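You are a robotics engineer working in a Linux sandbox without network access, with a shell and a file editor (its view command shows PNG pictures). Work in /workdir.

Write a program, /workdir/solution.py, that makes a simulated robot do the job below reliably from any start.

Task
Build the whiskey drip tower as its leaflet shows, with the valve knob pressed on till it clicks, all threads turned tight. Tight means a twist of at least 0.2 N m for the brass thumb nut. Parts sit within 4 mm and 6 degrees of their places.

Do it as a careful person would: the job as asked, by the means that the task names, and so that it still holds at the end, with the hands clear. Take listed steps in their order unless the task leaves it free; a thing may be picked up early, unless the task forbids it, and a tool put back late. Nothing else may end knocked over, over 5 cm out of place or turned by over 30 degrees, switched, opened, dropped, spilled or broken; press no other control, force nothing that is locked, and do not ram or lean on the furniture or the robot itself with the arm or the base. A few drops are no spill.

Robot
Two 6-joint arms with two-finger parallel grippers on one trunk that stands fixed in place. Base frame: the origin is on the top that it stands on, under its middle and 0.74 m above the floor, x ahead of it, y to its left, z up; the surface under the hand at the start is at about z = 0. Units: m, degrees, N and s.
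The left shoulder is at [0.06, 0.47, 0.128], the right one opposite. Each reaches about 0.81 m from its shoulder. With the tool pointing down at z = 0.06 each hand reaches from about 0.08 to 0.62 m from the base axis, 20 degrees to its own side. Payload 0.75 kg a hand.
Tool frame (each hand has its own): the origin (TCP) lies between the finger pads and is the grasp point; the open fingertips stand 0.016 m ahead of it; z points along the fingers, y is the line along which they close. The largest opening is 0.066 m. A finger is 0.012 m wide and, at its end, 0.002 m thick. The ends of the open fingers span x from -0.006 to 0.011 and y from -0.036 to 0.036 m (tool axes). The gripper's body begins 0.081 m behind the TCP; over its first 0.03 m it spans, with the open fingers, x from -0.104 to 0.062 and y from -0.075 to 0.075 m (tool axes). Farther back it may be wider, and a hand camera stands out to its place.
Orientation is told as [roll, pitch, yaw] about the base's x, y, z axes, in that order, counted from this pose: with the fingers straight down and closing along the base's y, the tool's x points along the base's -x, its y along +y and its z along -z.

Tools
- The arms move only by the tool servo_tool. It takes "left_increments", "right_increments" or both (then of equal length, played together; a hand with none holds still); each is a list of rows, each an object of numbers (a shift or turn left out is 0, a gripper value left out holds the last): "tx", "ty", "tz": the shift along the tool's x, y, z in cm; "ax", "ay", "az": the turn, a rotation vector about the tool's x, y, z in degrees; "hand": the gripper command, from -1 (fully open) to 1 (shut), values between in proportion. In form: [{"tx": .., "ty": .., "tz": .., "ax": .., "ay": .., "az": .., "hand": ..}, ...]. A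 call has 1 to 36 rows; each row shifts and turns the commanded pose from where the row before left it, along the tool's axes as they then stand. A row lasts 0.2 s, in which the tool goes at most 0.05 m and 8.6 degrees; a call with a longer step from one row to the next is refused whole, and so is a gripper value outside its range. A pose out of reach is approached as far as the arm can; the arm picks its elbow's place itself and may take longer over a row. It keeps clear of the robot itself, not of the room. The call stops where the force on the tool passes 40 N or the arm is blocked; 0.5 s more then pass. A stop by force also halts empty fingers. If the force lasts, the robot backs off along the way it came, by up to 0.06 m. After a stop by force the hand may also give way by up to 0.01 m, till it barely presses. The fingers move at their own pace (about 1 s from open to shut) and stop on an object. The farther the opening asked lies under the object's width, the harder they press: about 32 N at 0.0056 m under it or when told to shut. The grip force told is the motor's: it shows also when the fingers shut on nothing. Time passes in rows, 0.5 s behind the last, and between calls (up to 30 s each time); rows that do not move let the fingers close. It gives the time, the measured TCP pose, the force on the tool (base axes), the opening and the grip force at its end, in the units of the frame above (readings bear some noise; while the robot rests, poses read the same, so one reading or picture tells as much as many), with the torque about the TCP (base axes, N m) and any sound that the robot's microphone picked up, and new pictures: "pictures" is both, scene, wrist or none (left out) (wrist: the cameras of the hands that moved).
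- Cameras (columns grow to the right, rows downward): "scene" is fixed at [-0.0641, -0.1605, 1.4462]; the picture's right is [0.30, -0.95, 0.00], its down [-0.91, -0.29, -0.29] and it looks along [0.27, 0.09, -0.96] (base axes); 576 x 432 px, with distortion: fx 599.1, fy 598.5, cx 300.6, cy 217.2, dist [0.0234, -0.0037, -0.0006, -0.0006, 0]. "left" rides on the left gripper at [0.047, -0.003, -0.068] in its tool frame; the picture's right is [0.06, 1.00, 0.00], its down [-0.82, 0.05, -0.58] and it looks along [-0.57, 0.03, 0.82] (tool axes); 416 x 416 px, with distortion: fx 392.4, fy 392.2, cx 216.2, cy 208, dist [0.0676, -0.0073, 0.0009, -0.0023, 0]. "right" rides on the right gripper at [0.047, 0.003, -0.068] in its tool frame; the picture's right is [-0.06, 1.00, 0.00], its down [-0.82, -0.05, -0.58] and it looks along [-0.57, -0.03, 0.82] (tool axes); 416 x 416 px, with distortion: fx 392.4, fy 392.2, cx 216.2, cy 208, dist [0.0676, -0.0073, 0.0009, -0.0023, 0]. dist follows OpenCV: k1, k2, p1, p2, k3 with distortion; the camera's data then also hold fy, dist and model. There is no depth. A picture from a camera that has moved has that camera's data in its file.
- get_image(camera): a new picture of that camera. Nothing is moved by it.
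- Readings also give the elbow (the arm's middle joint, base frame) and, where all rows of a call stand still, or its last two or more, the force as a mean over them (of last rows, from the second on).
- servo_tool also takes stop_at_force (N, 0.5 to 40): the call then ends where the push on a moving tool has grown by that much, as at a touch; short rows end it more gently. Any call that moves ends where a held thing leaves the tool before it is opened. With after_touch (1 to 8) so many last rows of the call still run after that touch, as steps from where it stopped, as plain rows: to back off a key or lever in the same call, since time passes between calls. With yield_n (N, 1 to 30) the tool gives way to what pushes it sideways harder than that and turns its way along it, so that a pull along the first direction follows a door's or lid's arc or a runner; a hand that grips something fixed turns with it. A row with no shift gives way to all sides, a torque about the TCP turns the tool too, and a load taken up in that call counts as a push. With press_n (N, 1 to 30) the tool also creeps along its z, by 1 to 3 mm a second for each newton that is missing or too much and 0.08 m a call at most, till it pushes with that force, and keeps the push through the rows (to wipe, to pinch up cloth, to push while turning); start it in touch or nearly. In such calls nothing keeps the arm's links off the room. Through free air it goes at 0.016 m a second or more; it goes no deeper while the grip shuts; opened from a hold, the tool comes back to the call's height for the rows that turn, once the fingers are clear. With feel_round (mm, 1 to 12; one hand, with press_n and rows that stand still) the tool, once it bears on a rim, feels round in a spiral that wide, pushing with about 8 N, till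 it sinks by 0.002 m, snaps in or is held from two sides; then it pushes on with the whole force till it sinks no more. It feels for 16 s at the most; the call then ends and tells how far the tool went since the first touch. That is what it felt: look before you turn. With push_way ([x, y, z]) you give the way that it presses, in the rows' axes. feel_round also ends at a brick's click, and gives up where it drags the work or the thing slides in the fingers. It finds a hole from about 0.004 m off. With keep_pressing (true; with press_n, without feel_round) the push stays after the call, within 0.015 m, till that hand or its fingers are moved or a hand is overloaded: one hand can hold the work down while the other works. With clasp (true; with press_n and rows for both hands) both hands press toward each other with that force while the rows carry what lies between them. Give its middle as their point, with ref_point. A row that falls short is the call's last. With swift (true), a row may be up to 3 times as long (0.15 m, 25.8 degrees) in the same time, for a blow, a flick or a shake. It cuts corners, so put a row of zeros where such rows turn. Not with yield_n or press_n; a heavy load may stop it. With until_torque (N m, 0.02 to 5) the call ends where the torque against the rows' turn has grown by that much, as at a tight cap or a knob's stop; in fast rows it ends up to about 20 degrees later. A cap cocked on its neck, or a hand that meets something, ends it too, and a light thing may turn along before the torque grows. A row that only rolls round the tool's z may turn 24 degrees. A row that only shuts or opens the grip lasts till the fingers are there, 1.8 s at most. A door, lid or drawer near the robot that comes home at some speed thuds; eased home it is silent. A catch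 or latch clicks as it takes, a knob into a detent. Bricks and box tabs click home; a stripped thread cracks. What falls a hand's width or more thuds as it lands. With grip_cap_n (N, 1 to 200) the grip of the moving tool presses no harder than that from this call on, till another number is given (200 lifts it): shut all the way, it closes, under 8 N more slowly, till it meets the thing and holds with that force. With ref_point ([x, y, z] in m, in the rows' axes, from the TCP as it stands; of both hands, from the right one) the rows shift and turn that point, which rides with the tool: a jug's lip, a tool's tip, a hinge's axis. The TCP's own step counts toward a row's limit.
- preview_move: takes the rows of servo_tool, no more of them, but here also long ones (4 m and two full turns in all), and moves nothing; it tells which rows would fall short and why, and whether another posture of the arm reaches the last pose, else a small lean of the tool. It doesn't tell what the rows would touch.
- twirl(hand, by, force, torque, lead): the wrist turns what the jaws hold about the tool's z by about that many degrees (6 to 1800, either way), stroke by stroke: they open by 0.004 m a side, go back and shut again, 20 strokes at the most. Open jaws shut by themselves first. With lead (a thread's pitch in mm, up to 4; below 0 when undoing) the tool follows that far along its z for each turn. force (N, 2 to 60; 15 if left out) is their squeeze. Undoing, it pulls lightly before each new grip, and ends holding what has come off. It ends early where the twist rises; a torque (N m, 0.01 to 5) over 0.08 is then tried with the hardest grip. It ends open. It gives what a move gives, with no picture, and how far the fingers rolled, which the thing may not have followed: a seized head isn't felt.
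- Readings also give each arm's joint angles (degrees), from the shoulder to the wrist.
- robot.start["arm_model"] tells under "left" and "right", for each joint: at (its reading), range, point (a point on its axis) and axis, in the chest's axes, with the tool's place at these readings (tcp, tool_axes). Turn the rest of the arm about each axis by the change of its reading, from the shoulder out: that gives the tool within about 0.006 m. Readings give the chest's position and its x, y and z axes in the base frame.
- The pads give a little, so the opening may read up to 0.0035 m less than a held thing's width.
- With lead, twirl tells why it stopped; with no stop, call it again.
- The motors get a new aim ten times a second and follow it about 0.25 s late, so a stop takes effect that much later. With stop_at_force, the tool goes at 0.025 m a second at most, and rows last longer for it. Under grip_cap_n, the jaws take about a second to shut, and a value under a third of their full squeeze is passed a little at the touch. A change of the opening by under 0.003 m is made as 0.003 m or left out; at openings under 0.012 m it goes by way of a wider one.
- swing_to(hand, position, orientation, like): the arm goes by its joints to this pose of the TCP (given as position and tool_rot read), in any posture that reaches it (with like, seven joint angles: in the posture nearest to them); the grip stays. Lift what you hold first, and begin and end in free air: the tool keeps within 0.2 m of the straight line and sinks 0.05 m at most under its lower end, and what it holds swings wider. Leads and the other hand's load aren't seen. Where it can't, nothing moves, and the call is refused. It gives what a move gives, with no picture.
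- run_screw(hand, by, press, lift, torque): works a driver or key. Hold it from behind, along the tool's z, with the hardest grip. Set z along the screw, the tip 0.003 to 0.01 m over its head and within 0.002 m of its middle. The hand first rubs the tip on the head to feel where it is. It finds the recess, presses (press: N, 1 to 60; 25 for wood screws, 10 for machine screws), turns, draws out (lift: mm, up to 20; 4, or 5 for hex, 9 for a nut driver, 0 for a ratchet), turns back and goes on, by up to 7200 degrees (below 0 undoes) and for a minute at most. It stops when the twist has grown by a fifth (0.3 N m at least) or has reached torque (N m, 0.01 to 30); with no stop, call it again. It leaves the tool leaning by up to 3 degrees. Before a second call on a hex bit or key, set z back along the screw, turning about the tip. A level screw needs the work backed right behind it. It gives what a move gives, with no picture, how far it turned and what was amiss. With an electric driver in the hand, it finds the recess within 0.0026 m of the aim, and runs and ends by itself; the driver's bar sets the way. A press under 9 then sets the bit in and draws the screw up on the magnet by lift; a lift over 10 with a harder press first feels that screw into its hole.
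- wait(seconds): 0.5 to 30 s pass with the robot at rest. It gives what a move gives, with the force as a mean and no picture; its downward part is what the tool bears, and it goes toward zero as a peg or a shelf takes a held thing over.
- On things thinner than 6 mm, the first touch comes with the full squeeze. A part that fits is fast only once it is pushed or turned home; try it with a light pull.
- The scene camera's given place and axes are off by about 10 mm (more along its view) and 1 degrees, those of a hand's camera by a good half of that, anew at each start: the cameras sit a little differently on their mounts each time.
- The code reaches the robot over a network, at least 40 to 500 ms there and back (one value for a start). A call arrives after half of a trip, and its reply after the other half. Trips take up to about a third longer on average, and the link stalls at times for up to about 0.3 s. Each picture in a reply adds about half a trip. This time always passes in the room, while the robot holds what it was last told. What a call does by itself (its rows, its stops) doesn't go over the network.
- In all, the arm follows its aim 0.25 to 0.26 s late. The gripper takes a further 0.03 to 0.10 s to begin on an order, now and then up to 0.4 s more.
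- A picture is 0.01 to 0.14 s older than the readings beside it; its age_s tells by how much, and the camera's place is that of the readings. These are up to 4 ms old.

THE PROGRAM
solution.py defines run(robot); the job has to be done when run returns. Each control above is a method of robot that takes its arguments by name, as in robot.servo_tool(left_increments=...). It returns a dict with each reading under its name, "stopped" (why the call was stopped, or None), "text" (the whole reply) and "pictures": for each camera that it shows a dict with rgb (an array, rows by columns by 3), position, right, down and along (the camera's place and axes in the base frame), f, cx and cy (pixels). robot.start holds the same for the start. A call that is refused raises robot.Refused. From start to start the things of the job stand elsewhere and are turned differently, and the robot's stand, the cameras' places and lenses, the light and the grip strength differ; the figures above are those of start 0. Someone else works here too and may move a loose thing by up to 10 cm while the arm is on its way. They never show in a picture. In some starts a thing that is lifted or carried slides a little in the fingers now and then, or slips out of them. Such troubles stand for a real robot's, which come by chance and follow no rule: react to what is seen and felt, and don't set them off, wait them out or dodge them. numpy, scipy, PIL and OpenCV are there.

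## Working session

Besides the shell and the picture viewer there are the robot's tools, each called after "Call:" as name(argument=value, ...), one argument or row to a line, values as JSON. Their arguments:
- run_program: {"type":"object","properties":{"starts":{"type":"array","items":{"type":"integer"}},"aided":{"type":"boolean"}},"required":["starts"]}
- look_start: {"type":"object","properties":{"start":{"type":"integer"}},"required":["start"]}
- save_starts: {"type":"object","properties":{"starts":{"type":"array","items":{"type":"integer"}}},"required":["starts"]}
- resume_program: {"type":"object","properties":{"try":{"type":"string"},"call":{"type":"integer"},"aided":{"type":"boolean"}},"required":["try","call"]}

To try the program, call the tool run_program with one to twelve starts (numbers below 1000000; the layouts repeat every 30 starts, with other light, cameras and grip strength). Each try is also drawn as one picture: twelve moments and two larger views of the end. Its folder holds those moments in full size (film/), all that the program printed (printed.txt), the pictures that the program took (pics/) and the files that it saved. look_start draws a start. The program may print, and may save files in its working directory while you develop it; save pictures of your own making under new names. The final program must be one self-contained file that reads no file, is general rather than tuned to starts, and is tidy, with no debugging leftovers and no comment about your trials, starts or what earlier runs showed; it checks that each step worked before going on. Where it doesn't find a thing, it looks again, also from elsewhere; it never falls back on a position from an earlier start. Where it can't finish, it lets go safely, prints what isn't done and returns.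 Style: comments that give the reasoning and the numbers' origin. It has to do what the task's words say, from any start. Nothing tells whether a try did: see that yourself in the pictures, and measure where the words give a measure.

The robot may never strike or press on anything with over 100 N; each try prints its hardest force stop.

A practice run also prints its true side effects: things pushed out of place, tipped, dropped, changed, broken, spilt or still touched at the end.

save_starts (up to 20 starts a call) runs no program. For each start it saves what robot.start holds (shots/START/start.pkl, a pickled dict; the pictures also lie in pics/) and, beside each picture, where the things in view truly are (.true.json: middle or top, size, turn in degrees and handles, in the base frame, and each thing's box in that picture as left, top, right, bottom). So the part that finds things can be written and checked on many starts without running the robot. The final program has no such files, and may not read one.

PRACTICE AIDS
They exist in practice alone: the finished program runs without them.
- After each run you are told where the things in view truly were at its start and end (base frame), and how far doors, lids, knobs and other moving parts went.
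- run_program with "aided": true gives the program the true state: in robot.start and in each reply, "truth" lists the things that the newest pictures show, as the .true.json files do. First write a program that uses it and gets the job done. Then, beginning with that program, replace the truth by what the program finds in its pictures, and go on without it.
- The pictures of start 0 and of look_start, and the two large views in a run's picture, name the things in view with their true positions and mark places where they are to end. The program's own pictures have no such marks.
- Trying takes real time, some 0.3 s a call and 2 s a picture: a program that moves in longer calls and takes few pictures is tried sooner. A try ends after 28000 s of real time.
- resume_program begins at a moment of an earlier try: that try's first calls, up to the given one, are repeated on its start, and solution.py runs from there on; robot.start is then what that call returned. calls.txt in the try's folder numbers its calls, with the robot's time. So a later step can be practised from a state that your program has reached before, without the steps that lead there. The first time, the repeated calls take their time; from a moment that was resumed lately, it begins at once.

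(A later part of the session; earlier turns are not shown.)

```bash
cd /workdir; cat src/k_survey.py src/g_shape.py
```

```text
# ---------------------------------------------------------------- getting to know the bench

ROD_TIP = 0.25
TALLEST_LOOSE = 0.125       # a long spacer on its tray, and a little more


class Bench:
    """The arms, what they know of the bench, and how they look at it."""

    def __init__(self, robot):
        self.link = Link(robot)
        self.arms = [Arm(self.link, name) for name in ("left", "right")]
        self.room = Room(self.arms)
        self.foot = None
        self.marks = []     # the slab's speckles in some views: places in the foot's axes, and descriptors

    def other(self, arm):
        return self.arms[arm is self.arms[0]]

    def nearer_arm(self, point):
        return self.arms[int(point[1] < 0)]

    def park(self, arm):
        """High over the arm's own end of the table, out of the other one's way."""
        home = arm.joints_for(frame((0.33, -0.41 * arm.side, 0.33), leaning(math.pi, -10 * DEG)))
        if abs(arm.joints - home).max() > 4 * DEG:
            self.room.travel(arm, home)

    def rise(self, arm):
        """The hands start lower than the rods' tips, so they go straight up, leaning as far as the reach asks."""
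        start = arm.tool
        outward = unit((start[:3, 3] - arm.shoulder) * (1, 1, 0))
        for lean in range(0, 60, 8):
            goal = frame((*start[:2, 3], 0.32), nudge(np.r_[0, 0, 0, np.cross(outward, UP) * lean * DEG])[:3, :3]
                         @ start[:3, :3])
            path = arm.straight(goal)
            if arm.in_range(path, 8 * DEG).all() and arm.in_range(path[-1]):
                arm.follow(arm.paced(path, 0.02))
                return
        raise Trouble("the %s hand cannot rise" % arm.name)

    def look_at(self, arm, target, ranges, elevations, prefer=None, **options):
        """A picture of `target` from the handiest free posture; `prefer` adds a cost to (postures, ways of looking)."""
        postures, sights = self.room.viewpoints(arm, np.asarray(target, float), ranges, elevations, **options)
        cost = 0.25 * abs(postures - arm.joints).max(1) + 0.1 * abs(postures[:, 3])
        if prefer:
            cost += prefer(postures, sights)
        for best in np.argsort(cost)[:4]:
            try:
                self.room.travel(arm, postures[best])
            except NoWay:
                continue
            return arm.look()
        return None

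    def watch(self, arm, point, without, ranges=(0.16, 0.2, 0.25), elevations=(8, 20, 35, 50)):
        """Two close pictures of a point, from ways as nearly level and as nearly square to each other as can be."""
        without = without + [part for part in self.room.parts if part.shape.glassy]
        if arm.opening < OPEN - 2 * MM:
            arm.grip(OPEN)
        postures, sights = self.room.viewpoints(arm, point, ranges, elevations, 0.026, without)
        eyes = (arm.tool_at(postures) @ arm.mount)[:, :3, 3]
        level = unit(sights * (1, 1, 0))
        cost = 1.5 * sights[:, 2] ** 2 + 5 * length(eyes - point) + 0.1 * abs(postures[:, 3])
        alike = 3 * (level @ level.T) ** 2 + 0.15 * abs(postures[:, None] - postures).max(-1, initial=0)
        ahead = (cost + alike).min(1, initial=np.inf)
        views = []
        for _ in range(min(6, len(postures))):
            best = np.argmin(cost + ahead + 0.15 * abs(postures - arm.joints).max(1))
            cost[best] = np.inf
            try:
                self.room.travel(arm, postures[best], (0.022,))
            except NoWay:
                continue
            views.append(arm.look())
            ahead = alike[best]
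            if len(views) == 2:
                break
        return views

    def overview(self, arm, spots):
        """Pictures from about 0.38 m up, as nearly straight down on each spot as the arm can get."""
        views = [self.look_at(arm, (x, y, 0.1), (0.28, 0.33), (85, 72, 60, 48), without=self.room.parts,
                              prefer=lambda _, sights: 1.5 * sights[:, 2]) for x, y in spots]
        return [view for view in views if view]

    def find_slab(self):
        """The slab's middle, to a few centimetres, since the cameras are not calibrated yet."""
        centre, half, pitch = np.array([0.38, 0.0]), 0.45, 1.5 * MM
        hits = looks = 0
        for y in (0.04, 0.26):
            for arm in self.arms:
                for view in self.overview(arm, [(x, -y * arm.side) for x in (0.44, 0.26)]):
                    granite, seen = granite_in(view, centre, half, pitch)
                    hits, looks = hits + granite.astype(np.float32), looks + seen.astype(np.float32)
                self.park(arm)
            share = cv2.blur(hits / np.maximum(looks, 1), (100, 100))
            if share.max() > 0.5:
                rows, columns = np.nonzero(share > 0.9 * share.max())
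                return np.r_[centre - half + pitch * np.array([columns.mean(), rows.mean()]), SLAB_TOP]
        raise Trouble("the foot is nowhere to be seen")

    def slab_views(self, arm, slab, count=7):
        """Views with the joints as unlike as can be, and the slab off the middle, which tells range from scale."""
        postures = np.vstack([self.room.viewpoints(arm, slab + 0.06 * turn(2, angle)[:, 0], (0.32, 0.42), (50, 68))[0]
                              for angle in np.arange(4) * math.pi / 2])
        chosen = [postures[np.argmin(length(postures - arm.joints))]]
        while len(chosen) < count:
            apart = length((postures[:, None] - np.array(chosen)) * (2, 2, 2, 1, 1, 0.7)).min(1)
            chosen.append(postures[np.argmax(apart)])
        views = []
        for joints in sorted(chosen, key=lambda joints: joints[5]):
            try:
                self.room.travel(arm, joints)
            except NoWay:
                continue
            views.append(arm.look())
        return views

    def sweep(self, arm, shift=0.0):
        """Pictures of the arm's whole half of the table."""
        return self.overview(arm, [(x + shift, (shift - y) * arm.side) for row, y in enumerate((0.46, 0.33, 0.2, 0.06))
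                                   for x in (0.14, 0.3, 0.45, 0.59)[::1 if row % 2 else -1]])

    def survey(self):
        """Calibrates both arms and finds the foot, the furniture and the parts."""
        here, room = np.eye(4), self.room
        for arm in self.arms:
            self.rise(arm)
        room.unseen = [block(here, (0.1, -0.3, 0), (0.8, 0.3, ROD_TIP + 0.01))]
        for arm in self.arms:
            self.park(arm)
        slab = self.find_slab()
        room.unseen = [block(here, (0.0, -0.38, 0), (0.8, 0.38, TALLEST_LOOSE)),
                       block(here, (0.15, -0.6, 0), (0.8, 0.6, TALLEST_LOOSE)),
                       block(here, (0.55, -0.32, 0), (0.8, 0.28, ROD_TIP + 0.02)), drum(frame(slab), 0.12, 0, ROD_TIP)]
        views = []
        for arm in self.arms:
            views += self.sweep(arm) + self.slab_views(arm, slab)
            self.park(arm)
        for more in (10, 13, 0):
            near = [view for view in views if view.clear_at(view.project(slab))]
            used, left_over = calibrate(near, slab)
            say('calibrate', len(near), len(used), left_over / MM) #D
            if left_over < 0.25 * MM and all(sum(view.arm is arm for view in used) >= 5 for arm in self.arms):
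                break
            if not more:
                raise Trouble("the cameras could not be calibrated")
            for arm in self.arms:
                views += self.slab_views(arm, slab, more)
                self.park(arm)
        for view in views:
            if view not in used:
                view.place()
        for view in views: vdump(view) #D
        self.foot = find_foot(near, slab)
        self.foot.fitted = True
        room.parts.append(self.foot)
        self.learn_slab(near)
        leaflet = find_leaflet(views)
        room.fixed[1:2] = leaflet[::-1]
        self.take_in(find_parts(KIT, views, resting_places(room), room.known()))
        room.parts += find_trays(views, room.parts)
        room.unseen = []
        say('foot', self.foot.pose[:3, 3] / MM, yaw_of(self.foot.pose) / DEG, 'trays', [(p.pose[:2, 3] / MM, round(yaw_of(p.pose) / DEG)) for p in room.parts if p.shape is TRAY], 'parts', len(room.parts)) #D

    def learn_slab(self, views):
        middle = carry(self.foot.pose, (0, 0, SLAB_TOP))
        for view in views_of(views, middle, 4):
            bearings, descriptors = speckles(view, middle)
            self.marks.append((on_slab(inverse(self.foot.pose) @ view.pose, bearings), descriptors))

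    def find_tower(self, arm):
        """Finds the foot again by its speckles, with all that stands on it, in case it has been pushed."""
        middle, pairs = carry(self.foot.pose, (0, 0, SLAB_TOP)), [np.zeros((0, 4))]
        for ranges in ((0.28, 0.34), (0.42,)):
            for view in self.watch(arm, middle + 0.02 * UP, self.room.parts, ranges, (35, 50)):
                bearings, descriptors = speckles(view, middle, 0.22)
                for places, known in self.marks:
                    found = pair_up(known, descriptors)
                    pairs.append(np.c_[places[found[:, 0]], on_slab(view.pose, bearings[found[:, 1]])])
            before, now = np.hsplit(np.vstack(pairs), 2)
            matrix, agree = cv2.estimateAffinePartial2D(before / MM, now / MM) if len(now) > 60 else (None, None)
            if matrix is not None and agree.sum() > 60:
                rotation, agree = turn(2, yaw_of(matrix)), agree.ravel() > 0
                foot = frame((*(now - before @ rotation[:2, :2].T)[agree].mean(0), self.foot.pose[2, 3]), rotation)
                moved = foot @ inverse(self.foot.pose)
                say('   tower', (foot[:3, 3] - self.foot.pose[:3, 3]) / MM, 'yaw %.2f' % (yaw_of(moved) / DEG), agree.sum()) #D
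                for part in self.room.parts:
                    if part.fitted:
                        part.pose = moved @ part.pose
                return
        raise Trouble("the foot does not show")

    def take_in(self, parts):
        for part in parts:
            if part.shape is HELD_VALVE:
                self.room.parts += [Part(HOLDER, part.pose), Part(VALVE, part.pose @ frame((0, 0, 3 * MM)))]
            else:
                self.room.parts.append(part)

    def search(self, shape, around=None, keep_out=()):
        """Looks for a part that was moved, dropped or overlooked: first around a point, then all over the table."""
        room, shapes, views = self.room, [shape], []
        if shape is VALVE and all(part.shape is not HOLDER for part in room.parts):
            shapes = [HELD_VALVE]
        free = [arm for arm in self.arms if not arm.load]
        try:
            if around is not None:
                room.unseen = [*keep_out, drum(frame(around * (1, 1, 0)), 0.14, 0, shape.height + DECK_REST)]
                for arm in sorted(free, key=lambda arm: length(arm.shoulder - around)):
                    views += self.overview(arm, [around[:2] + 0.07 * turn(2, angle)[:2, 0]
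                                                 for angle in np.arange(5) * 72 * DEG])
                    self.park(arm)
                    places = resting_places(room, around[:2] - 0.15, around[:2] + 0.16)
                    if found := find_parts(shapes, views, places, room.known()):
                        return found
            room.unseen = [*keep_out, block(np.eye(4), (0.15, -0.6, 0), (0.8, 0.6, TALLEST_LOOSE))]
            for shift in (-0.03, 0.035):
                for arm in free:
                    views += self.sweep(arm, shift)
                    self.park(arm)
                if found := find_parts(shapes, views, resting_places(room), room.known()):
                    return found
        finally:
            room.unseen = []
            for view in views: vdump(view, 'search %s %.0f' % (shape.name, self.link.reading['t'])) #D
        raise Trouble("the %s is nowhere to be seen" % shape.name)


# ---------------------------------------------------------------- the shapes of the parts

class Shape:
    """A part's form in its own axes (origin in the middle of its underside), given in millimetres.

    `turned` lists (x, y, outline) of round pieces; an outline is a closed loop of (radius, height) that
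    runs outward along the underside, up the outside and back. `plate` is (low corner, high corner) of a
    flat piece, and `bores` lists (x, y, radius) of the holes through it. `shade` gives the least and the
    greatest (brightness, redness) that it shows, in log colours counted from those of the table.
    """

    GRAIN = 0.25 * MM

    def __init__(self, name, shade, outline=None, turned=(), plate=None, bores=(), glassy=False):
        self.name, self.shade, self.glassy = name, np.array(shade), glassy
        self.turned = [(np.array([x, y, 0]) * MM, np.array(loop, float) * MM)
                       for x, y, loop in ([(0, 0, outline)] if outline else turned)]
        self.plate = None if plate is None else np.array(plate, float) * MM
        self.bores = np.array(bores, float).reshape(-1, 3) * MM
        self.round = plate is None
        self.height = max([loop[:, 1].max() for _, loop in self.turned] + ([] if self.round else [self.plate[1, 2]]))
        self.radius = self.turned[0][1][:, 0].max() if self.round else length(self.plate[1, :2])
        self.middle = np.array([0, 0, self.height / 2])
        self.sections = []
        for _, loop in self.turned:
            section = np.zeros((loop.max(0) / self.GRAIN + 3).astype(int)[::-1], np.uint8)
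            self.sections.append(cv2.fillPoly(section, [np.round(loop / self.GRAIN).astype(np.int32)], 1) > 0)
        self.creases = self.find_creases()

    def find_creases(self):
        """Points, directions and outward normals along all sharp edges."""
        found = []

        def circle(centre, radius, height, outward):
            angle = np.linspace(0, 2 * math.pi, int(np.clip(radius / (0.5 * MM), 14, 48)), endpoint=False)
            ray = np.c_[np.cos(angle), np.sin(angle), 0 * angle]
            found.append((centre + radius * ray + height * UP, np.cross(UP, ray), outward[0] * ray + outward[1] * UP))

        for centre, loop in self.turned:
            ways = unit(np.roll(loop, -1, 0) - loop)
            for (radius, height), way in zip(loop, unit(ways + np.roll(ways, 1, 0))):
                if radius > 0:
                    circle(centre, radius, height, (way[1], -way[0]))
        if not self.round:
            for level, side in zip(self.plate[:, 2], (-0.7, 0.7)):
                for x, y, radius in self.bores:
                    circle(np.array([x, y, 0]), radius, level, (-0.7, side))
                corners = np.array([(self.plate[i, 0], self.plate[j, 1], level)
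                                    for i, j in ((0, 0), (1, 0), (1, 1), (0, 1))])
                for start, end in zip(corners, np.roll(corners, -1, 0)):
                    way = np.tile(unit(end - start), (24, 1))
                    found.append((np.linspace(start, end, 26)[1:-1], way, 0.7 * np.cross(way, UP) + side * UP))
        return [np.vstack(column) for column in zip(*found)]

    def bands(self):
        """(centre, radius, bottom, top) of stacked cylinders that enclose the round pieces."""
        bands = []
        for centre, loop in self.turned:
            for start, end in zip(loop, np.roll(loop, -1, 0)):
                if end[1] > start[1]:
                    marks = np.linspace(start, end, 2 + int(abs(end[0] - start[0]) / (6 * MM)))
                    bands += [(centre, max(a[0], b[0]), a[1], b[1]) for a, b in zip(marks, marks[1:])]
        return bands

    def solids(self, pose):
        return [drum(pose @ frame(centre), *size) for centre, *size in self.bands] + (
            [] if self.round else [block(pose, *self.plate)])

    def skin(self):
        """Points all over the outside, about a centimetre apart."""
        if not self.round:
            x, y = np.meshgrid(*(np.linspace(low, high, 12) for low, high in self.plate.T[:2]))
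            return np.c_[x.ravel(), y.ravel(), np.full(x.size, self.plate[:, 2].mean())]
        return np.array([(radius * math.cos(angle), radius * math.sin(angle), height)
                         for _, radius, bottom, top in self.bands
                         for height in np.linspace(bottom, top, 2 + int((top - bottom) / 0.016))
                         for angle in np.linspace(0, 2 * math.pi, 4 + int(radius / 0.004), endpoint=False)])

    def balls(self, pose):
        return np.c_[carry(pose, self.skin), np.full(len(self.skin), 2 * MM)]

    def contains(self, points):
        inside = np.zeros(points.shape[:-1], bool)
        for (centre, _), section in zip(self.turned, self.sections):
            radius = np.hypot(points[..., 0] - centre[0], points[..., 1] - centre[1])
            inside |= section[np.clip(np.round(points[..., 2] / self.GRAIN), -1, section.shape[0] - 1).astype(int),
                              np.minimum(np.round(radius / self.GRAIN), section.shape[1] - 1).astype(int)]
        if not self.round:
            solid = ((points > self.plate[0]) & (points < self.plate[1])).all(-1)
            for x, y, radius in self.bores:
                solid &= np.hypot(points[..., 0] - x, points[..., 1] - y) > radius
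            inside |= solid
        return inside

    def edges(self, eye):
        """Points and directions of the creases and outlines seen from `eye`, and which are seen directly."""
        found = [self.creases]
        for centre, loop in self.turned:
            to_eye = eye - centre
            for start, end in zip(loop, np.roll(loop, -1, 0)):
                run = end - start
                if run[1] < 2.5 * MM:
                    continue
                # A wall's outline lies where its normal is square to the line of sight.
                cosine = (start[0] + run[0] / run[1] * (to_eye[2] - start[1])) / (length(to_eye[:2]) + 1e-9)
                if abs(cosine) > 0.98:
                    continue
                count = int(np.clip(length(run) / (3.5 * MM), 2, 70))
                along = start + (np.arange(count)[:, None] + 0.5) / count * run
                for angle in math.atan2(to_eye[1], to_eye[0]) + np.array([-1, 1]) * math.acos(cosine):
                    ray = np.array([math.cos(angle), math.sin(angle), 0])
                    way = np.tile(unit(run[0] * ray + run[1] * UP), (count, 1))
                    found.append((centre + along[:, :1] * ray + along[:, 1:] * UP, way, np.tile(ray, (count, 1))))
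        points, ways, outward = (np.vstack(column) for column in zip(*found))
        steps = np.arange(0.5, min(2 * self.radius + self.height, 0.09) / MM, 1.8)[:, None, None] * MM
        direct = ~self.contains(points + 0.6 * MM * outward + steps * unit(eye - points)).any(0)
        shown = direct | self.glassy
        return points[shown], ways[shown], direct[shown]


class Part:
    def __init__(self, shape, pose):
        self.shape, self.pose = shape, pose
        self.fitted = False     # whether it is in its place in the tower
        self.astray = False     # whether it has left the place where it was last known

    @property
    def middle(self):
        return carry(self.pose, self.shape.middle)
```

```bash
cd /workdir; cat src/j_find.py src/i_fit.py
```

```text
# ---------------------------------------------------------------- finding parts

TILE = 0.03
TILE_SHIFTS = np.array([(x, y, 0) for x in range(-5, 5) for y in range(-5, 5)]) * TILE / 10
TRAY_TOP, DECK_REST = 0.008, 0.02
BENCH_LOW, BENCH_HIGH = np.array([-0.01, -0.56]), np.array([0.74, 0.59])


@functools.cache
def outlines(shape, count=72):
    """A fixed number of edge points and directions, as seen from 0, 10, ... 180 degrees off the shape's axis."""
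    found = []
    for angle in np.arange(19) * 10 * DEG * shape.round:
        points, ways, direct = shape.edges(shape.middle + 0.3 * turn(1, angle + 0.01)[:, 2])
        chosen = np.flatnonzero(direct)[np.linspace(0, direct.sum() - 1, count).astype(int)]
        found.append((points[chosen] - shape.middle, ways[chosen]))
    return np.array(found)


@functools.cache
def rests(shape, tilts):
    """Rotations in which a shape may lie, so close that its rim is within 4 mm of one; and its middle's height."""
    if not shape.round:
        rotations = np.tile(turn(2, np.arange(0, 360, 4) * DEG), (2, 1, 1))
        return rotations, np.repeat([DECK_REST - TRAY_TOP / 2, 0], 90) + shape.middle[2]
    arm = math.hypot(shape.radius / 2, shape.height / 2)
    rotations = np.concatenate([turn(2, np.linspace(0, 2 * math.pi, 1 + int(arm * math.sin(tilt * DEG) / 0.0013),
                                                    endpoint=False)) @ turn(1, tilt * DEG) for tilt in tilts])
    return rotations, -((shape.skin - shape.middle) @ rotations[:, 2].T).min(0)


def views_of(views, point, count):
    """The views that show most of the room around a point, from ways as unlike as can be."""
    around = point + 0.025 * np.vstack([np.eye(3), -np.eye(3), np.zeros(3)])
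    worth = np.array([view.clear_at(view.project(around)).mean() / length(view.eye - point) for view in views])
    ways = unit(np.array([view.eye for view in views]) - point)
    chosen, apart = [], np.full(len(views), 0.6)
    while len(chosen) < count and (worth * apart).max() > 0.1:
        chosen.append(np.argmax(worth * apart))
        apart = np.minimum(apart, length(ways - ways[chosen[-1]]))
    return [views[i] for i in chosen]


def tile_scores(shape, tilts, centre, views):
    """How well each way of lying, at each spot of a tile, matches the edges in the views."""
    rotations, heights = rests(shape, tilts)
    middles = centre + heights[:, None] * UP
    total, seen = 0, 60
    for view in views:
        sight = (unit(view.eye - middles)[:, None] @ rotations)[:, 0]
        facing = rotations @ turn(2, np.arctan2(sight[:, 1], sight[:, 0]) * shape.round)
        edges = outlines(shape)[np.round(np.arccos(np.clip(sight[:, 2], -1, 1)) / (10 * DEG)).astype(int)]
        points, ways = np.moveaxis(edges @ np.swapaxes(facing, 1, 2)[:, None], 1, 0)
        pixels = view.project(points + middles[:, None])
        along = view.project(points + middles[:, None] + MM * ways) - pixels
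        kind = np.round(np.arctan2(along[..., 1], along[..., 0]) * 8 / math.pi).astype(int) % 8
        maps, clear = view.edge_maps, view.clear_at(pixels)
        column, row = np.moveaxis(np.round(pixels / 2).astype(int) + MAP_RIM, -1, 0)
        spots = np.where(clear, (kind * maps.shape[1] + row) * maps.shape[2] + column, 0)
        shifts = np.round((view.project(middles[0] + TILE_SHIFTS) - view.project(middles[0])) / 2).astype(int)
        total = total + maps.take(spots[..., None] + shifts @ (1, maps.shape[2]), mode="clip").sum(1, np.int16)
        seen = seen + clear.sum(1)
    return total / (100.0 * seen[:, None])


def right_shade(shape, pose, views):
    """Whether what lies at a pose has the shape's brightness and redness."""
    inner = carry(pose, shape.middle + 0.7 * (shape.skin - shape.middle))
    colours = []
    for view in views:
        pixels = view.project(inner)
        pixels = pixels[view.clear_at(pixels)]
        if len(pixels):
            colours.append(sample(view.soft, pixels[None])[0] - view.wood)
    if not colours:
        return False
    red, green, blue = np.vstack(colours).T
    shade = np.array([np.median(red + green + blue) / 3, np.median(red - blue)])
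    return bool(((shade > shape.shade[0]) & (shade < shape.shade[1])).all())


def overlap(first, second):
    """Whether two things (with a shape and a pose) could not both be where they are said to be."""
    return any((distances(carry(a.pose, a.shape.middle + 0.7 * (a.shape.skin - a.shape.middle)),
                          b.shape.solids(b.pose)) < 0).mean() > 0.15 for a, b in ((first, second), (second, first)))


def sightings(shape, tilts, tiles, views, known, count):
    """Fitted guesses at the places that look most like a shape; `tiles` are (centre, views)."""
    rotations, heights = rests(shape, tilts)
    matches = []
    for centre, near in tiles:
        # A deck is slow to try in all its turns, so only where the dark wood is.
        if shape.round or right_shade(shape, frame(centre + 0.01 * UP), near):
            scores = tile_scores(shape, tilts, centre, near)
            rest, shift = np.unravel_index(scores.argmax(), scores.shape)
            middle = centre + TILE_SHIFTS[shift] + heights[rest] * UP
            matches.append((scores.max(), frame(middle, rotations[rest]) @ frame(-shape.middle), near))
    guesses = []
    for score, pose, near in sorted(matches, key=lambda match: -match[0])[:60]:
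        guess = Guess(shape, pose, 4 * MM, 8 * DEG if shape.round else (1 * DEG, 1 * DEG, 3 * DEG))
        middle = carry(pose, shape.middle)
        if len(guesses) == count or score < 0.2:
            break
        if (all(length(middle - carry(other.pose, shape.middle)) > 0.015 for other in guesses)
                and right_shade(shape, pose, near) and not any(overlap(guess, part) for part in known)):
            guesses += fit([guess], views_of(views, middle, 6), (3, 1.5, 0.8))
            guess.score = (guess.score + score) / 2
    return guesses


def settled(shape, pose):
    """A part that is the same from both ends is taken as top up, and one that is all but upright as upright."""
    if shape in (SHORT, LONG) and pose[2, 2] < 0:
        pose = pose @ frame(2 * shape.middle, turn(0, math.pi))
    if tilt_of(pose) < 2.5 * DEG + 0.6 * MM / max(shape.radius, shape.height / 2):
        middle = carry(pose, shape.middle)
        pose = frame(middle, upright_to(pose[:3, 2]).T) @ frame(-middle) @ pose
    return pose


def resting_places(room, low=BENCH_LOW, high=BENCH_HIGH):
    """Tile centres over a piece of the table, and over the plates that lie or stand there."""
    centres = np.array([(x, y, TRAY_TOP / 2) for x in np.arange(low[0], high[0], TILE)
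                        for y in np.arange(low[1], high[1], TILE)])
    levels = [centres[distances(centres + 0.01 * UP, room.fixed[1:]) > 0]]
    for part in room.known():
        if not part.shape.round:
            local = carry(inverse(part.pose), levels[0])[:, :2]
            over = ((local > part.shape.plate[0, :2] - 0.01) & (local < part.shape.plate[1, :2] + 0.01)).all(1)
            levels.append(levels[0][over] * (1, 1, 0) + (part.pose[2, 3] + part.shape.plate[1, 2]) * UP)
    return np.vstack(levels)


def find_parts(shapes, views, centres, known):
    """Looks for the shapes on the tiles, clear of the known parts: upright first, then leaning, lying or overturned."""
    tiles = [(centre, views_of(views, centre + 0.025 * UP, 5)) for centre in centres]
    tiles = [tile for tile in tiles if len(tile[1]) > 1]
    missing, found, guesses = list(shapes), [], []
    # A fair match is taken only once no other way of lying has given a good one.
    for tilts, enough in (((0, 13), 0.5), ((26, 40, 55, 68, 90), 0.5), ((180,), 0.39)):
        guesses += [guess for shape in dict.fromkeys(missing) if shape.round or not tilts[0]
                    for guess in sightings(shape, tilts, tiles, views, known + found, missing.count(shape) + 3)]
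        for guess in sorted(guesses, key=lambda guess: -guess.score):
            if (guess.shape in missing and guess.score > enough
                    and not any(overlap(guess, part) for part in known + found)):
                missing.remove(guess.shape)
                found.append(Part(guess.shape, settled(guess.shape, guess.pose)))
                say('   found', guess.shape.name, guess.pose[:3, 3] / MM, 'tilt %.0f score %.2f' % (tilt_of(guess.pose) / DEG, guess.score)) #D
    return found


def find_foot(views, slab):
    """The foot's pose, from the slab's outline; of its four turns only one has the rods in their places."""
    half, pitch = 0.2, 1.5 * MM
    hits, looks = np.sum([granite_in(view, slab, half, pitch) for view in views], 0)
    granite = cv2.morphologyEx((hits > 0.5 * looks).astype(np.uint8), cv2.MORPH_CLOSE, np.ones((7, 7)))
    granite = cv2.morphologyEx(granite, cv2.MORPH_OPEN, cv2.getStructuringElement(cv2.MORPH_ELLIPSE, (31, 31)))
    outlines_found = cv2.findContours(granite, cv2.RETR_EXTERNAL, cv2.CHAIN_APPROX_NONE)[0]
    if not outlines_found:
        raise Trouble("the foot's slab does not show")
    middle, _, angle = cv2.minAreaRect(max(outlines_found, key=cv2.contourArea))
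    middle = np.r_[slab[:2] - half + pitch * np.array(middle), 0]
    turns = [fit([Guess(FOOT, frame(middle, turn(2, (angle + more) * DEG)) @ frame(-FOOT.plate.mean(0) * (1, 1, 0)),
                        (5 * MM, 5 * MM, 0.1 * MM), (0.05 * DEG, 0.05 * DEG, 3 * DEG))], views[::3], (5, 3, 1.5))[0]
             for more in (0, 90, 180, 270)]
    best = max(turns, key=lambda guess: guess.score)
    best = fit([Guess(FOOT, best.pose, (2 * MM, 2 * MM, 0.01 * MM), (0.01 * DEG, 0.01 * DEG, DEG))], views,
               (3, 1.5, 0.8))[0]
    if best.score < 0.55:
        raise Trouble("the foot does not look as it should")
    return Part(FOOT, best.pose)


def find_leaflet(views):
    """Obstacles for the leaflet, a pale A3 sheet that leans back by 30 degrees, its stand and the wall behind."""
    centre, half, pitch = np.array([0.55, 0.0]), 0.45, 3 * MM
    hits = looks = 0
    for view in views:
        top, seen = view.from_above(centre, 0, half, pitch)
        top = np.log(top.astype(np.float32) + 20) - view.wood
        hits, looks = hits + (seen & (top[..., 0] - top[..., 2] < -0.2) & (top.mean(-1) > 0.05)), looks + seen
    pale = (hits / np.maximum(looks, 1)).astype(np.float32)
    # Its lower edge: pale for a strip behind it, not so before it and beside it.
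    pattern = np.full((160, 16), -1.0, np.float32)
    pattern[10:150, 6:] = 1
    match = cv2.filter2D(pale, -1, pattern, anchor=(6, 80))[:, :int((0.66 - centre[0] + half) / pitch)]
    row, column = np.unravel_index(match.argmax(), match.shape)
    corner = frame((*(centre - half + pitch * np.array([column, row])), 0))
    return [block(corner @ frame(rotation=turn(1, 30 * DEG)), (-0.006, -0.218, -0.02), (0.06, 0.218, 0.305)),
            block(corner, (0.05, -0.218, 0), (0.3, 0.218, 0.08)), block(corner, (0.195, -1, -1), (1, 1, 2))]


def find_trays(views, parts):
    """The decks lie side by side at the far end of one tray; the valve rod stands at the far end of the other."""
    decks = [part.pose for part in parts if part.shape is DECK]
    poses = [frame((part.pose[0, 3] - 0.103, part.pose[1, 3], 0)) for part in parts if part.shape is HOLDER]
    if len(decks) == 2:
        poses.append(frame((decks[0][:3, 3] + decks[1][:3, 3]) / 2 * (1, 1, 0), decks[0][:3, :3]) @ frame((0, -0.057, 0)))
    return [Part(TRAY, fit([Guess(TRAY, pose, (6 * MM, 6 * MM, 0.01 * MM), (0.01 * DEG, 0.01 * DEG, 2 * DEG))],
                           views, (0, 3, 1.5))[0].pose) for pose in poses]


# ---------------------------------------------------------------- fitting shapes to pictures

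class Guess:
    """A shape about where it is thought to be, for `fit` to improve.

    It may be off by `shift` along `axes` and by `twist` about them (one number or three each). `hiding` are
    solids that may stand before it, and `focus` (a point and a radius) picks out the piece that matters.
    """

    def __init__(self, shape, pose, shift, twist, axes=np.eye(3), hiding=(), focus=None):
        self.shape, self.pose, self.hiding, self.focus = shape, pose, hiding, focus
        self.pivot = shape.middle if focus is None else carry(inverse(pose), focus[0])
        self.firmness = linalg.block_diag(*(axes / np.square(size) @ axes.T for size in (shift, twist)))
        self.score = 0.0    # from 0 to 1, how much of its edges was found

    def profiles(self, view, reach):
        """For each edge point in a view: the contrast across it out to `reach` pixels, how it moves with the pose,
        and its weight."""
        points, ways, direct = self.shape.edges(carry(inverse(self.pose), view.eye))
        points, ways = carry(self.pose, points), ways @ self.pose[:3, :3].T
        pixels = view.project(points)
        keep = view.shows(points)
        if self.focus:
            keep &= length(points - self.focus[0]) < self.focus[1]
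        if self.hiding and keep.any():
            sight = np.arange(2, 130, 4)[:, None, None] * MM * unit(view.eye - points[keep])
            keep[keep] = (distances(points[keep] + sight, self.hiding) > 0).all(0)
        points, ways, direct, pixels = points[keep], ways[keep], direct[keep], pixels[keep]
        if len(points) < 6:
            return None
        along = unit(view.project(points + MM * ways) - pixels)
        across = along[:, ::-1] * (1, -1)
        slope = ((view.project(points + 1e-4 * np.eye(3)[:, None]) - pixels) * across).sum(-1).T / 1e-4
        slope = np.c_[slope, np.cross(points - carry(self.pose, self.pivot), slope)]
        grid = pixels[:, None] + across[:, None] * np.arange(-reach - 0.5, reach + 1, 0.5)[:, None]
        strip = sum(sample(view.soft, grid + step * along[:, None]) for step in (-1.5, 0, 1.5)) / 3
        return length(strip[:, 2:] - strip[:, :-2]), slope, np.where(direct, 1.0, 0.4)


def best_shifts(contrast, slope, weight, firmness, firsts):
    """Tries whole grids of shifts, three numbers at a time, so that a fit does not settle on the nearest wrong edge."""
    peaks = np.where(contrast >= ndimage.maximum_filter1d(contrast, 5, axis=1), contrast, 0) ** 2
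    merit = np.log(0.08 + ndimage.gaussian_filter1d(peaks / (peaks + 4 * EDGE_FLOOR ** 2), 2.4, axis=1)).astype(np.float32)
    merit[:, [0, -1]] = merit.mean(1, keepdims=True)
    grid = np.array(list(itertools.product(np.linspace(-2.4, 2.4, 11), repeat=3)))
    grid = grid[length(grid) < 2.7]
    step = np.zeros(len(firmness))
    for first in firsts:
        own = slice(first, first + 3)
        tries = grid @ np.linalg.cholesky(np.linalg.inv(firmness[own, own])).T
        rows = np.flatnonzero(slope[:, own].any(1))
        step[own] = 0
        if len(rows) and abs(tries).max() > 0.5 * MM:
            columns = np.round(2 * (slope[rows] @ step + tries @ slope[rows, own].T)).astype(int) + merit.shape[1] // 2
            gain = merit[rows, np.clip(columns, 0, merit.shape[1] - 1)] @ weight[rows]
            step[own] = tries[np.argmax(gain - length(grid) ** 2)]
    return step


def fit(guesses, views, blur=(0, 2.0, 1.2, 0.8), slack=None):
    """Moves shapes until their edges lie on those in the pictures.

    The edges are blurred by each of `blur` in turn (pixels; 0 stands for a search over the whole range).
    `slack` tells for each view how far its camera may be off; what all shapes in a view are off by is then
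    put down to the camera, so that their places relative to each other come out right.
    """
    views = [copy.copy(view.prepared()) for view in views]
    slack = np.full(len(views), 1e-5) if slack is None else np.maximum(slack, 1e-5)
    firmness = linalg.block_diag(*(guess.firmness for guess in guesses), np.diag(np.repeat(slack, 3) ** -2.0))
    moved, first_view = np.zeros(len(firmness)), 6 * len(guesses)
    for width in blur:
        reach = int(2.5 * width + 2) if width else 24
        found = []
        for (i, guess), (j, view) in itertools.product(enumerate(guesses), enumerate(views)):
            profiles = guess.profiles(view, reach)
            if profiles:
                contrast, own, weight = profiles
                slope = np.zeros((len(own), len(moved)))
                slope[:, 6 * i:6 * i + 6] = own
                slope[:, first_view + 3 * j:first_view + 3 * j + 3] = -own[:, :3]
                found.append((contrast, slope, weight, np.full(len(own), i)))
        if not found:
            return guesses
        contrast, slope, weight, owner = (np.concatenate(column) for column in zip(*found))
        offsets = np.arange(-reach, reach + 0.1, 0.5)
        # Each point shares one vote among the edges near it; a flat strip casts next to none.
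        votes = contrast ** 2 / ((contrast ** 2).sum(1, keepdims=True) + 2 * EDGE_FLOOR ** 2 * reach ** 0.5)
        step = np.zeros(len(moved))
        if not width:
            step = best_shifts(contrast, slope, weight, firmness,
                               [*range(first_view, len(moved), 3), *range(0, first_view, 6)] * 2)
        for _ in range(6 if width else 0):
            miss = offsets - (slope @ step)[:, None]
            share = votes * np.exp(-0.5 * (miss / width) ** 2)
            trust = weight / (share.sum(1) + 0.1) / (4 * width ** 2)
            step += 1.5 * np.linalg.solve((slope.T * (trust * share.sum(1))) @ slope + firmness,
                                          slope.T @ (trust * (share * miss).sum(1)) - firmness @ (moved + step))
        moved += step
        for guess, own in zip(guesses, step[:first_view].reshape(-1, 6)):
            pivot = carry(guess.pose, guess.pivot)
            guess.pose = frame(pivot) @ nudge(own) @ frame(-pivot) @ guess.pose
        for view, shift in zip(views, step[first_view:].reshape(-1, 3)):
            view.pose = frame(shift) @ view.pose
    on_edge = np.where(abs(offsets - (slope @ step)[:, None]) <= 1, contrast, 0).max(1)
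    sharp = weight * np.clip(on_edge / EDGE_FLOOR - 0.5, 0, 1) * (on_edge / (contrast.max(1) + 1e-6)) ** 2
    for i, guess in enumerate(guesses):
        guess.score = float(sharp[owner == i].sum() / (weight[owner == i].sum() + 10))
    fit.views = views #D
    return guesses
```

```bash
cd /workdir; ls; cat ck.py; cat st.sh lg.sh; cat fake2.py | head -80
```

```text
__pycache__
at.sh
ba1.py
cal1.pkl
cal9.pkl
ck.py
dbg.sh
dev.py
e1.py
e10.py
e11.py
e12.py
e13.py
e14.py
e15.py
e16.py
e17.py
e2.py
e3.py
e4.py
e5.py
e6.py
e7.py
e8.py
e9.py
ed.py
fake.py
fake2.py
fit1.py
fit2.py
geo.py
job.py
kin.py
last.sh
lg.sh
lib0.py
lib1.py
log.txt
mk.sh
off.py
pics
pv.py
runs
sec.py
shots
show.py
solution.py
src
src_bak1
src_bak2
src_bak3
st.sh
start0
t1.py
t10.py
t11.py
t12.py
t13.py
t14.py
t15.py
t16.py
t17.py
t18.py
t19.py
t2.py
t20.py
t21.py
t22.py
t23.py
t3.py
t4.py
t5.py
t6.py
t7.py
t8.py
t9.py
tab.py
v
from off import *
import __main__
class FakeLink:
    reading={}
def ck(run,tag,i=-1):
    f=sorted(glob.glob('/workdir/runs/%s/ck_%s_*'%(run,tag)),key=lambda f:float(f.split('_')[-1][:-4]))[i]
    class U(pickle.Unpickler):
        def persistent_load(self,k): return FakeLink() if k=='LINK' else STEPS[k] if isinstance(k,int) else SHAPES[k]
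        def find_class(self,m,n): return getattr(sys.modules['off'],n) if m.startswith('<') else super().find_class(m,n)
    Arm.joints=property(lambda s:s.aim);Arm.width=property(lambda s:s.opening)
    return U(open(f,'rb')).load()
#!/bin/bash
# st.sh run step [level] [maxlines]: the log of one step
cd /workdir; ./lg.sh $1 ${3:-2} | awk -v s=$2 '/^STEP/{on=($2==s)} on' | grep -v '^== keep\|^ found' | sed 's/; the commanded pose.*//; s/\([0-9]\.[0-9]\)[0-9]\([] ]\)/\1\2/g; s/\[ /[/g; s/ \]/]/g' | cut -c1-150 | head -${4:-40}
#!/bin/bash
# lg.sh runprefix [level]: 1 = steps and troubles, 2 = + measurements, 3 = all
for d in /workdir/runs/$1*; do echo "#### $(basename $d)"
case ${2:-1} in
1) grep -E '^(STEP|  TROUBLE|Traceback|  File|[A-Za-z<].*(Error|Trouble|NoWay)|END|calibrate|foot|  plan.*(RELAY|fall 0\.))|!! ' $d/log.txt | grep -v 'since the first touch' | awk '/^STEP/{s=$2" "$3" "$4" "$NF; next} {if(s){printf "[%s]\n",s; s=""} print} END{if(s)printf "last [%s]\n",s}' | cut -c1-210;;
2) grep -vE '^      (arrive|go_on|travel)|^   found' $d/log.txt | tr '\n' '~' | sed 's/~      \[\([0-9]*\)\]/ #\1/g' | tr '~' '\n' | sed 's/  */ /g' | cut -c1-200;;
3) cat $d/log.txt | tr '\n' '~' | sed 's/~      \[\([0-9]*\)\]/ #\1/g' | tr '~' '\n' | sed 's/  */ /g' | cut -c1-200;;
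esac; done
from fake import *
exec(open('src/p_job.py').read())
for s in map(int,sys.argv[1:]):
    arms,room,foot,of=layout(s);b=Builder.__new__(Builder);b.arms,b.room,b.foot=arms,room,foot;foot.fitted=True;o='';t=time.time()
    v=of(VALVE)[0].pose[:3,3];room.parts.append(Part(TRAY,frame((v[0]-.103,v[1],0))));D=of(DECK)
    if len(D)==2: room.parts.append(Part(TRAY,frame((D[0].pose[:3,3]+D[1].pose[:3,3])/2*(1,1,0),D[0].pose[:3,:3])@frame((0,-.057,0))))
    room.fixed[1]=block(np.eye(4),(v[0]+.25,-1,-1),(2,1,2))
    for st in STEPS:
        o+=' %s:'%st.shape.name.split()[-1][:4]
        for _ in range(3):
            try: p=b.choose(st)
            except NoWay: o+='XX';p=Plan(0,[x for x in of(st.shape) if not x.fitted][0]);break
            o+='%s%d%s(%.0f)'%(p.arm.name[0],p.grasp.lean,'/F%d'%(p.place.fall*1000) if p.place.fall else '',p.cost)
            if p.place.final: break
            p.part.pose=p.place.pose;o+='>'
        p.part.pose=b.seat_of(st);p.part.fitted=True
    print(s,o,'%.0fs'%(time.time()-t),flush=True)
```

```bash
cd /workdir; ./lg.sh 040 1 | cut -c1-170 | grep -v '^calibrate\|^foot' | awk '{k=$0; if(k!=p)print; p=k}' | head -210
```

```text
#### 040_start60
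[5 clear spice t=755]
  TROUBLE no free way for the right arm
[5 clear spice t=788]
      !! t=807 stopped in row 19 (right hand): the force on the tool passed its limit at 49 N (the readings are from after the stop); the commanded pose is now the measur
  TROUBLE the right arm was stopped: stopped in row 19 (right hand): the force on the tool passed its limit at 49 N (the readings are from after the stop); the commanded 
[5 clear spice t=807]
  TROUBLE the clear spice jar is not where it was
[5 clear spice t=854]
  TROUBLE the clear spice jar is nowhere to be seen
[5 clear spice t=1144]
  TROUBLE the clear spice jar is nowhere to be seen
[5 clear spice t=1438]
  TROUBLE no grasp suits the clear spice jar
END t=1502 real 1613
#### 040_start61
[7 spice basket t=931]
  TROUBLE the spice basket cannot be put there as it is held
[7 spice basket t=1013]
  TROUBLE the spice basket cannot be put there as it is held
[12 walnut tower t=1603]
  plan left lean 31 w 44.4 cost 3.3 fall 0.0 from [398.2  162.82  20.21] ('RELAY', array([260., 150.,   8.]))
[13 brass thumb t=1737]
  TROUBLE no free way for the right arm
[13 brass thumb t=1815]
  TROUBLE no free way for the right arm
[13 brass thumb t=1817]
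  TROUBLE no free way for the right arm
[13 brass thumb t=1820]
  TROUBLE no free way for the right arm
[13 brass thumb t=1822]
  TROUBLE no free way for the right arm
[13 brass thumb t=1824]
  TROUBLE no free way for the right arm
END t=1813 real 2281
#### 040_start62
[5 clear spice t=759]
  TROUBLE the clear spice jar is not on its seat
[7 spice basket t=1119]
  TROUBLE the spice basket is not where it was
[7 spice basket t=1136]
  TROUBLE the spice basket cannot be put there as it is held
[13 brass thumb t=1939]
      !! t=2368 stopped in row 4 (right hand): the torque grew by the amount asked; the commanded pose is now the measured one stopped in row 4 (right hand): the torque g
  TROUBLE the right arm was stopped: stopped in row 4 (right hand): the torque grew by the amount asked; the commanded pose is now the measured one
[19 black valve t=3682]
  TROUBLE the black valve knob does not go on
[19 black valve t=4003]
  TROUBLE the black valve knob does not go on
[19 black valve t=4312]
  TROUBLE the black valve knob does not go on
[19 black valve t=4616]
  TROUBLE the black valve knob is not where it was
[19 black valve t=4642]
  TROUBLE the black valve knob does not go on
[19 black valve t=4951]
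  TROUBLE the black valve knob does not go on
END t=5272 real 11336
#### 040_start63
[0 catch flask t=223]
      !! t=285 stopped in row 6 (right hand): the held thing left the tool; the commanded pose is now the measured one heard: thud | stopped in row 6 (right hand): the he
  TROUBLE the right arm was stopped: stopped in row 6 (right hand): the held thing left the tool; the commanded pose is now the measured one
[0 catch flask t=285]
  plan right lean -64 w 56.0 cost 4.1 fall 0.0 from [128.41 -95.59  26.51] ('RELAY', array([ 260., -250.,    8.]))
[7 spice basket t=1059]
  TROUBLE the spice basket cannot be put there as it is held
[7 spice basket t=1092]
  TROUBLE the spice basket is not where it was
[7 spice basket t=1124]
  TROUBLE the spice basket cannot be put there as it is held
[7 spice basket t=1255]
  TROUBLE the spice basket cannot be put there as it is held
[7 spice basket t=1309]
  TROUBLE the spice basket is not where it was
[7 spice basket t=1324]
  TROUBLE the spice basket cannot be put there as it is held
END t=1446 real 1716
#### 040_start64
[5 clear spice t=706]
  TROUBLE no free way for the right arm
[5 clear spice t=734]
      !! t=748 stopped in row 7 (right hand): the held thing left the tool; the commanded pose is now the measured one stopped in row 7 (right hand): the held thing left 
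  TROUBLE the right arm was stopped: stopped in row 7 (right hand): the held thing left the tool; the commanded pose is now the measured one
[5 clear spice t=748]
  TROUBLE no grasp suits the clear spice jar
[5 clear spice t=772]
  TROUBLE no grasp suits the clear spice jar
[5 clear spice t=779]
  TROUBLE no grasp suits the clear spice jar
[5 clear spice t=784]
  TROUBLE no grasp suits the clear spice jar
END t=772 real 1041
#### 040_start65
[7 spice basket t=988]
  TROUBLE the spice basket cannot be put there as it is held
[13 brass thumb t=1823]
  TROUBLE no free way for the right arm
[13 brass thumb t=1914]
  TROUBLE no free way for the right arm
[13 brass thumb t=1917]
  TROUBLE no free way for the right arm
[13 brass thumb t=1920]
  TROUBLE no free way for the right arm
[13 brass thumb t=1923]
  TROUBLE no free way for the right arm
[13 brass thumb t=1926]
  TROUBLE no free way for the right arm
END t=1913 real 2350
#### 040_start67
[15 brass thumb t=2642]
      !! t=2778  heard: thud
      !! t=2780  heard: thud, thud
  TROUBLE the brass thumb nut is not on its seat
[15 brass thumb t=2789]
  TROUBLE no grasp suits the brass thumb nut
[15 brass thumb t=2973]
  TROUBLE no grasp suits the brass thumb nut
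[15 brass thumb t=2991]
  TROUBLE no grasp suits the brass thumb nut
[15 brass thumb t=3004]
  TROUBLE no grasp suits the brass thumb nut
[15 brass thumb t=3017]
  TROUBLE no grasp suits the brass thumb nut
END t=2973 real 5125
#### 040_start68
[5 clear spice t=704]
  TROUBLE no free way for the right arm
[6 stem filter t=851]
  TROUBLE the stem filter is not where it was
[8 drip spreader t=1087]
  TROUBLE the drip spreader is not on its seat
[8 drip spreader t=1235]
  TROUBLE the drip spreader is not on its seat
[8 drip spreader t=1436]
  TROUBLE the drip spreader is not on its seat
[8 drip spreader t=1620]
  TROUBLE the drip spreader is not on its seat
[8 drip spreader t=1821]
  TROUBLE the drip spreader is not on its seat
[15 brass thumb t=3416]
  TROUBLE the brass thumb nut is not where it was
[19 black valve t=4127]
  TROUBLE no grasp suits the black valve knob
[19 black valve t=4131]
  TROUBLE no grasp suits the black valve knob
[19 black valve t=4149]
  TROUBLE no grasp suits the black valve knob
[19 black valve t=4166]
  TROUBLE no grasp suits the black valve knob
[19 black valve t=4183]
  TROUBLE no grasp suits the black valve knob
[19 black valve t=4201]
  TROUBLE no grasp suits the black valve knob
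END t=4131 real 7850
#### 040_start69
[4 walnut tower t=638]
      !! t=803 stopped in row 12 (left hand): the force on the tool passed its limit at 43 N (the readings are from after the stop); the commanded pose is now the measure
      !! t=808 stopped in row 8 (left hand): the force on the tool passed its limit at 40 N (the readings are from after the stop); the commanded pose is now the measured
      !! t=809 stopped in row 5 (left hand): the force on the tool passed its limit at 44 N (the readings are from after the stop); the commanded pose is now the measured
  TROUBLE the left arm was stopped: stopped in row 5 (left hand): the force on the tool passed its limit at 44 N (the readings are from after the stop); the commanded pos
[4 walnut tower t=809]
  TROUBLE the walnut tower deck is nowhere to be seen
[4 walnut tower t=1097]
  TROUBLE the walnut tower deck is nowhere to be seen
[4 walnut tower t=1384]
  TROUBLE the walnut tower deck is nowhere to be seen
[4 walnut tower t=1668]
  TROUBLE the walnut tower deck is nowhere to be seen
[4 walnut tower t=1956]
  TROUBLE the walnut tower deck is nowhere to be seen
END t=2242 real 2291
#### 040_start70
[5 clear spice t=664]
  TROUBLE the clear spice jar is not on its seat
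[5 clear spice t=803]
  TROUBLE no grasp suits the clear spice jar
[5 clear spice t=855]
  TROUBLE no grasp suits the clear spice jar
[5 clear spice t=865]
  TROUBLE no grasp suits the clear spice jar
[5 clear spice t=872]
  TROUBLE no grasp suits the clear spice jar
[5 clear spice t=880]
  TROUBLE no grasp suits the clear spice jar
END t=855 real 1027
#### 040_start73
[2 short copper t=405]
      !! t=542  heard: thud
[12 walnut tower t=1335]
  TROUBLE the walnut tower deck is not on its seat
[13 brass thumb t=1563]
  TROUBLE no free way for the left arm
[13 brass thumb t=1640]
  TROUBLE no free way for the left arm
[13 brass thumb t=1643]
  TROUBLE no free way for the left arm
[13 brass thumb t=1645]
  TROUBLE no free way for the left arm
[13 brass thumb t=1648]
  TROUBLE no free way for the left arm
[13 brass thumb t=1650]
  TROUBLE no free way for the left arm
END t=1639 real 2032
#### 040_start77
[4 walnut tower t=646]
  plan left lean -24 w 43.4 cost 4.6 fall 0.0 from [439.6  299.82  19.36] ('RELAY', array([ 120., -130.,    0.]))
  TROUBLE the grasp chosen does not suit the walnut tower deck as it lies
[4 walnut tower t=718]
  plan left lean -16 w 43.4 cost 4.7 fall 0.0 from [442.65 147.73  19.39] ('RELAY', array([ 120., -130.,    0.]))
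  TROUBLE the walnut tower deck cannot be put there as it is held
```

```bash
cd /workdir; ./st.sh 040_start60 5 3 40; echo; ./st.sh 040_start64 5 3 30; ls runs/040_start64 runs/040_start64/dbg | tail -22
```

```text
STEP 5 clear spice jar t=755
 plan right lean -72 w 58.0 cost 2.1 fall 0 from [165.4 -242.8 -0.4] 
 refit [0.3 0.0 -0.0] z -0.5 tilt 0.0 score 0.5 0.5 #27
 refit [-0.5 0.3 0.6] z 0.2 tilt 0.1 score 0.4 0.4 #28
 arrive [0.7 1.3 1.5]
 arrive [1.0 0.0 0.8]
 arrive [0.1 -0.6 0.0]
 go_on [0.2 -0.5 -0.2] F [-1.3 2.4 -2.]
 gripped 57.0 32.5 [0.2 -0.1 0.5]
 TROUBLE no free way for the right arm
STEP 5 clear spice jar t=788
 in hand [-0.2 0.1 0.5] [0.0 -0.1 -0.2] score 0.3 0.3 0 #29
 !! t=807 stopped in row 19 (right hand): the force on the tool passed its limit at 49 N (the readings are from after the stop)
 TROUBLE the right arm was stopped: stopped in row 19 (right hand): the force on the tool passed its limit at 49 N (the readings are from after the st
STEP 5 clear spice jar t=807
 in hand [-1.1 1.1 -1.2] [0.2 0.1 -0.5] score 0.3 0.3 0 #30
 arrive [-0.0 -2.5 1.2]
 arrive [-0.1 0.5 0.6]
 go_on [1.1 -3.0 -6.2] F [-4.1 -0.4 11.]
 press [-0.2 0.4 -0.2] F [1.1 2.7 4.]
 refit [-0.8 0.5 -1.2] z 14.9 tilt 1.3 score 0.2 0.2 #31
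 plan right lean -72 w 58.0 cost 2.0 fall 0 from [389.8 -268.1 14.9] 
 refit [0.1 -3.8 1.3] z 16.2 tilt 3.8 score 0.2 0.2 #32
 refit [0.0 -2.4 0.7] z 17.0 tilt 7.3 score 0.2 0.1 #33
 TROUBLE the clear spice jar is not where it was
STEP 5 clear spice jar t=854
 TROUBLE the clear spice jar is nowhere to be seen
STEP 5 clear spice jar t=1144
 TROUBLE the clear spice jar is nowhere to be seen
STEP 5 clear spice jar t=1438
 TROUBLE no grasp suits the clear spice jar
GIVE UP no grasp suits the clear spice jar
LEFT [5, 6, 7, 8, 9, 10, 11, 12, 13, 14, 15, 16, 17, 18, 19]
END t=1502 real 1613

STEP 5 clear spice jar t=706
 plan right lean -72 w 58.0 cost 2.0 fall 0 from [384.8 -168.2 9.4] 
 refit [-0.0 -0.1 0.3] z 9.9 tilt 0.0 score 0.5 0.5 #26
 refit [-0.2 0.1 0.3] z 10.2 tilt 0.1 score 0.5 0.5 #27
 arrive [-0.9 2.7 4.0]
 arrive [0.3 0.6 1.3]
 arrive [1.1 0.2 0.3]
 go_on [0.4 0.2 -0.2] F [-2.2 -3.4 1.1]
 gripped 57.3 28.2 [0.4 0.2 -0.2]
 TROUBLE no free way for the right arm
STEP 5 clear spice jar t=734
 !! t=748 stopped in row 7 (right hand): the held thing left the tool
 TROUBLE the right arm was stopped: stopped in row 7 (right hand): the held thing left the tool
STEP 5 clear spice jar t=748
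 TROUBLE no grasp suits the clear spice jar
STEP 5 clear spice jar t=772
 TROUBLE no grasp suits the clear spice jar
STEP 5 clear spice jar t=779
 TROUBLE no grasp suits the clear spice jar
STEP 5 clear spice jar t=784
 TROUBLE no grasp suits the clear spice jar
GIVE UP no grasp suits the clear spice jar
LEFT [5, 6, 7, 8, 9, 10, 11, 12, 13, 14, 15, 16, 17, 18, 19]
END t=772 real 1041
017.pkl
017_refit.jpg
018.pkl
018_hand.jpg
019.pkl
019_measure.jpg
020.pkl
020_inspect.jpg
021.pkl
021_refit.jpg
022.pkl
022_refit.jpg
023.pkl
023_hand.jpg
024.pkl
024_measure.jpg
025.pkl
025_inspect.jpg
026.pkl
026_refit.jpg
027.pkl
027_refit.jpg
```

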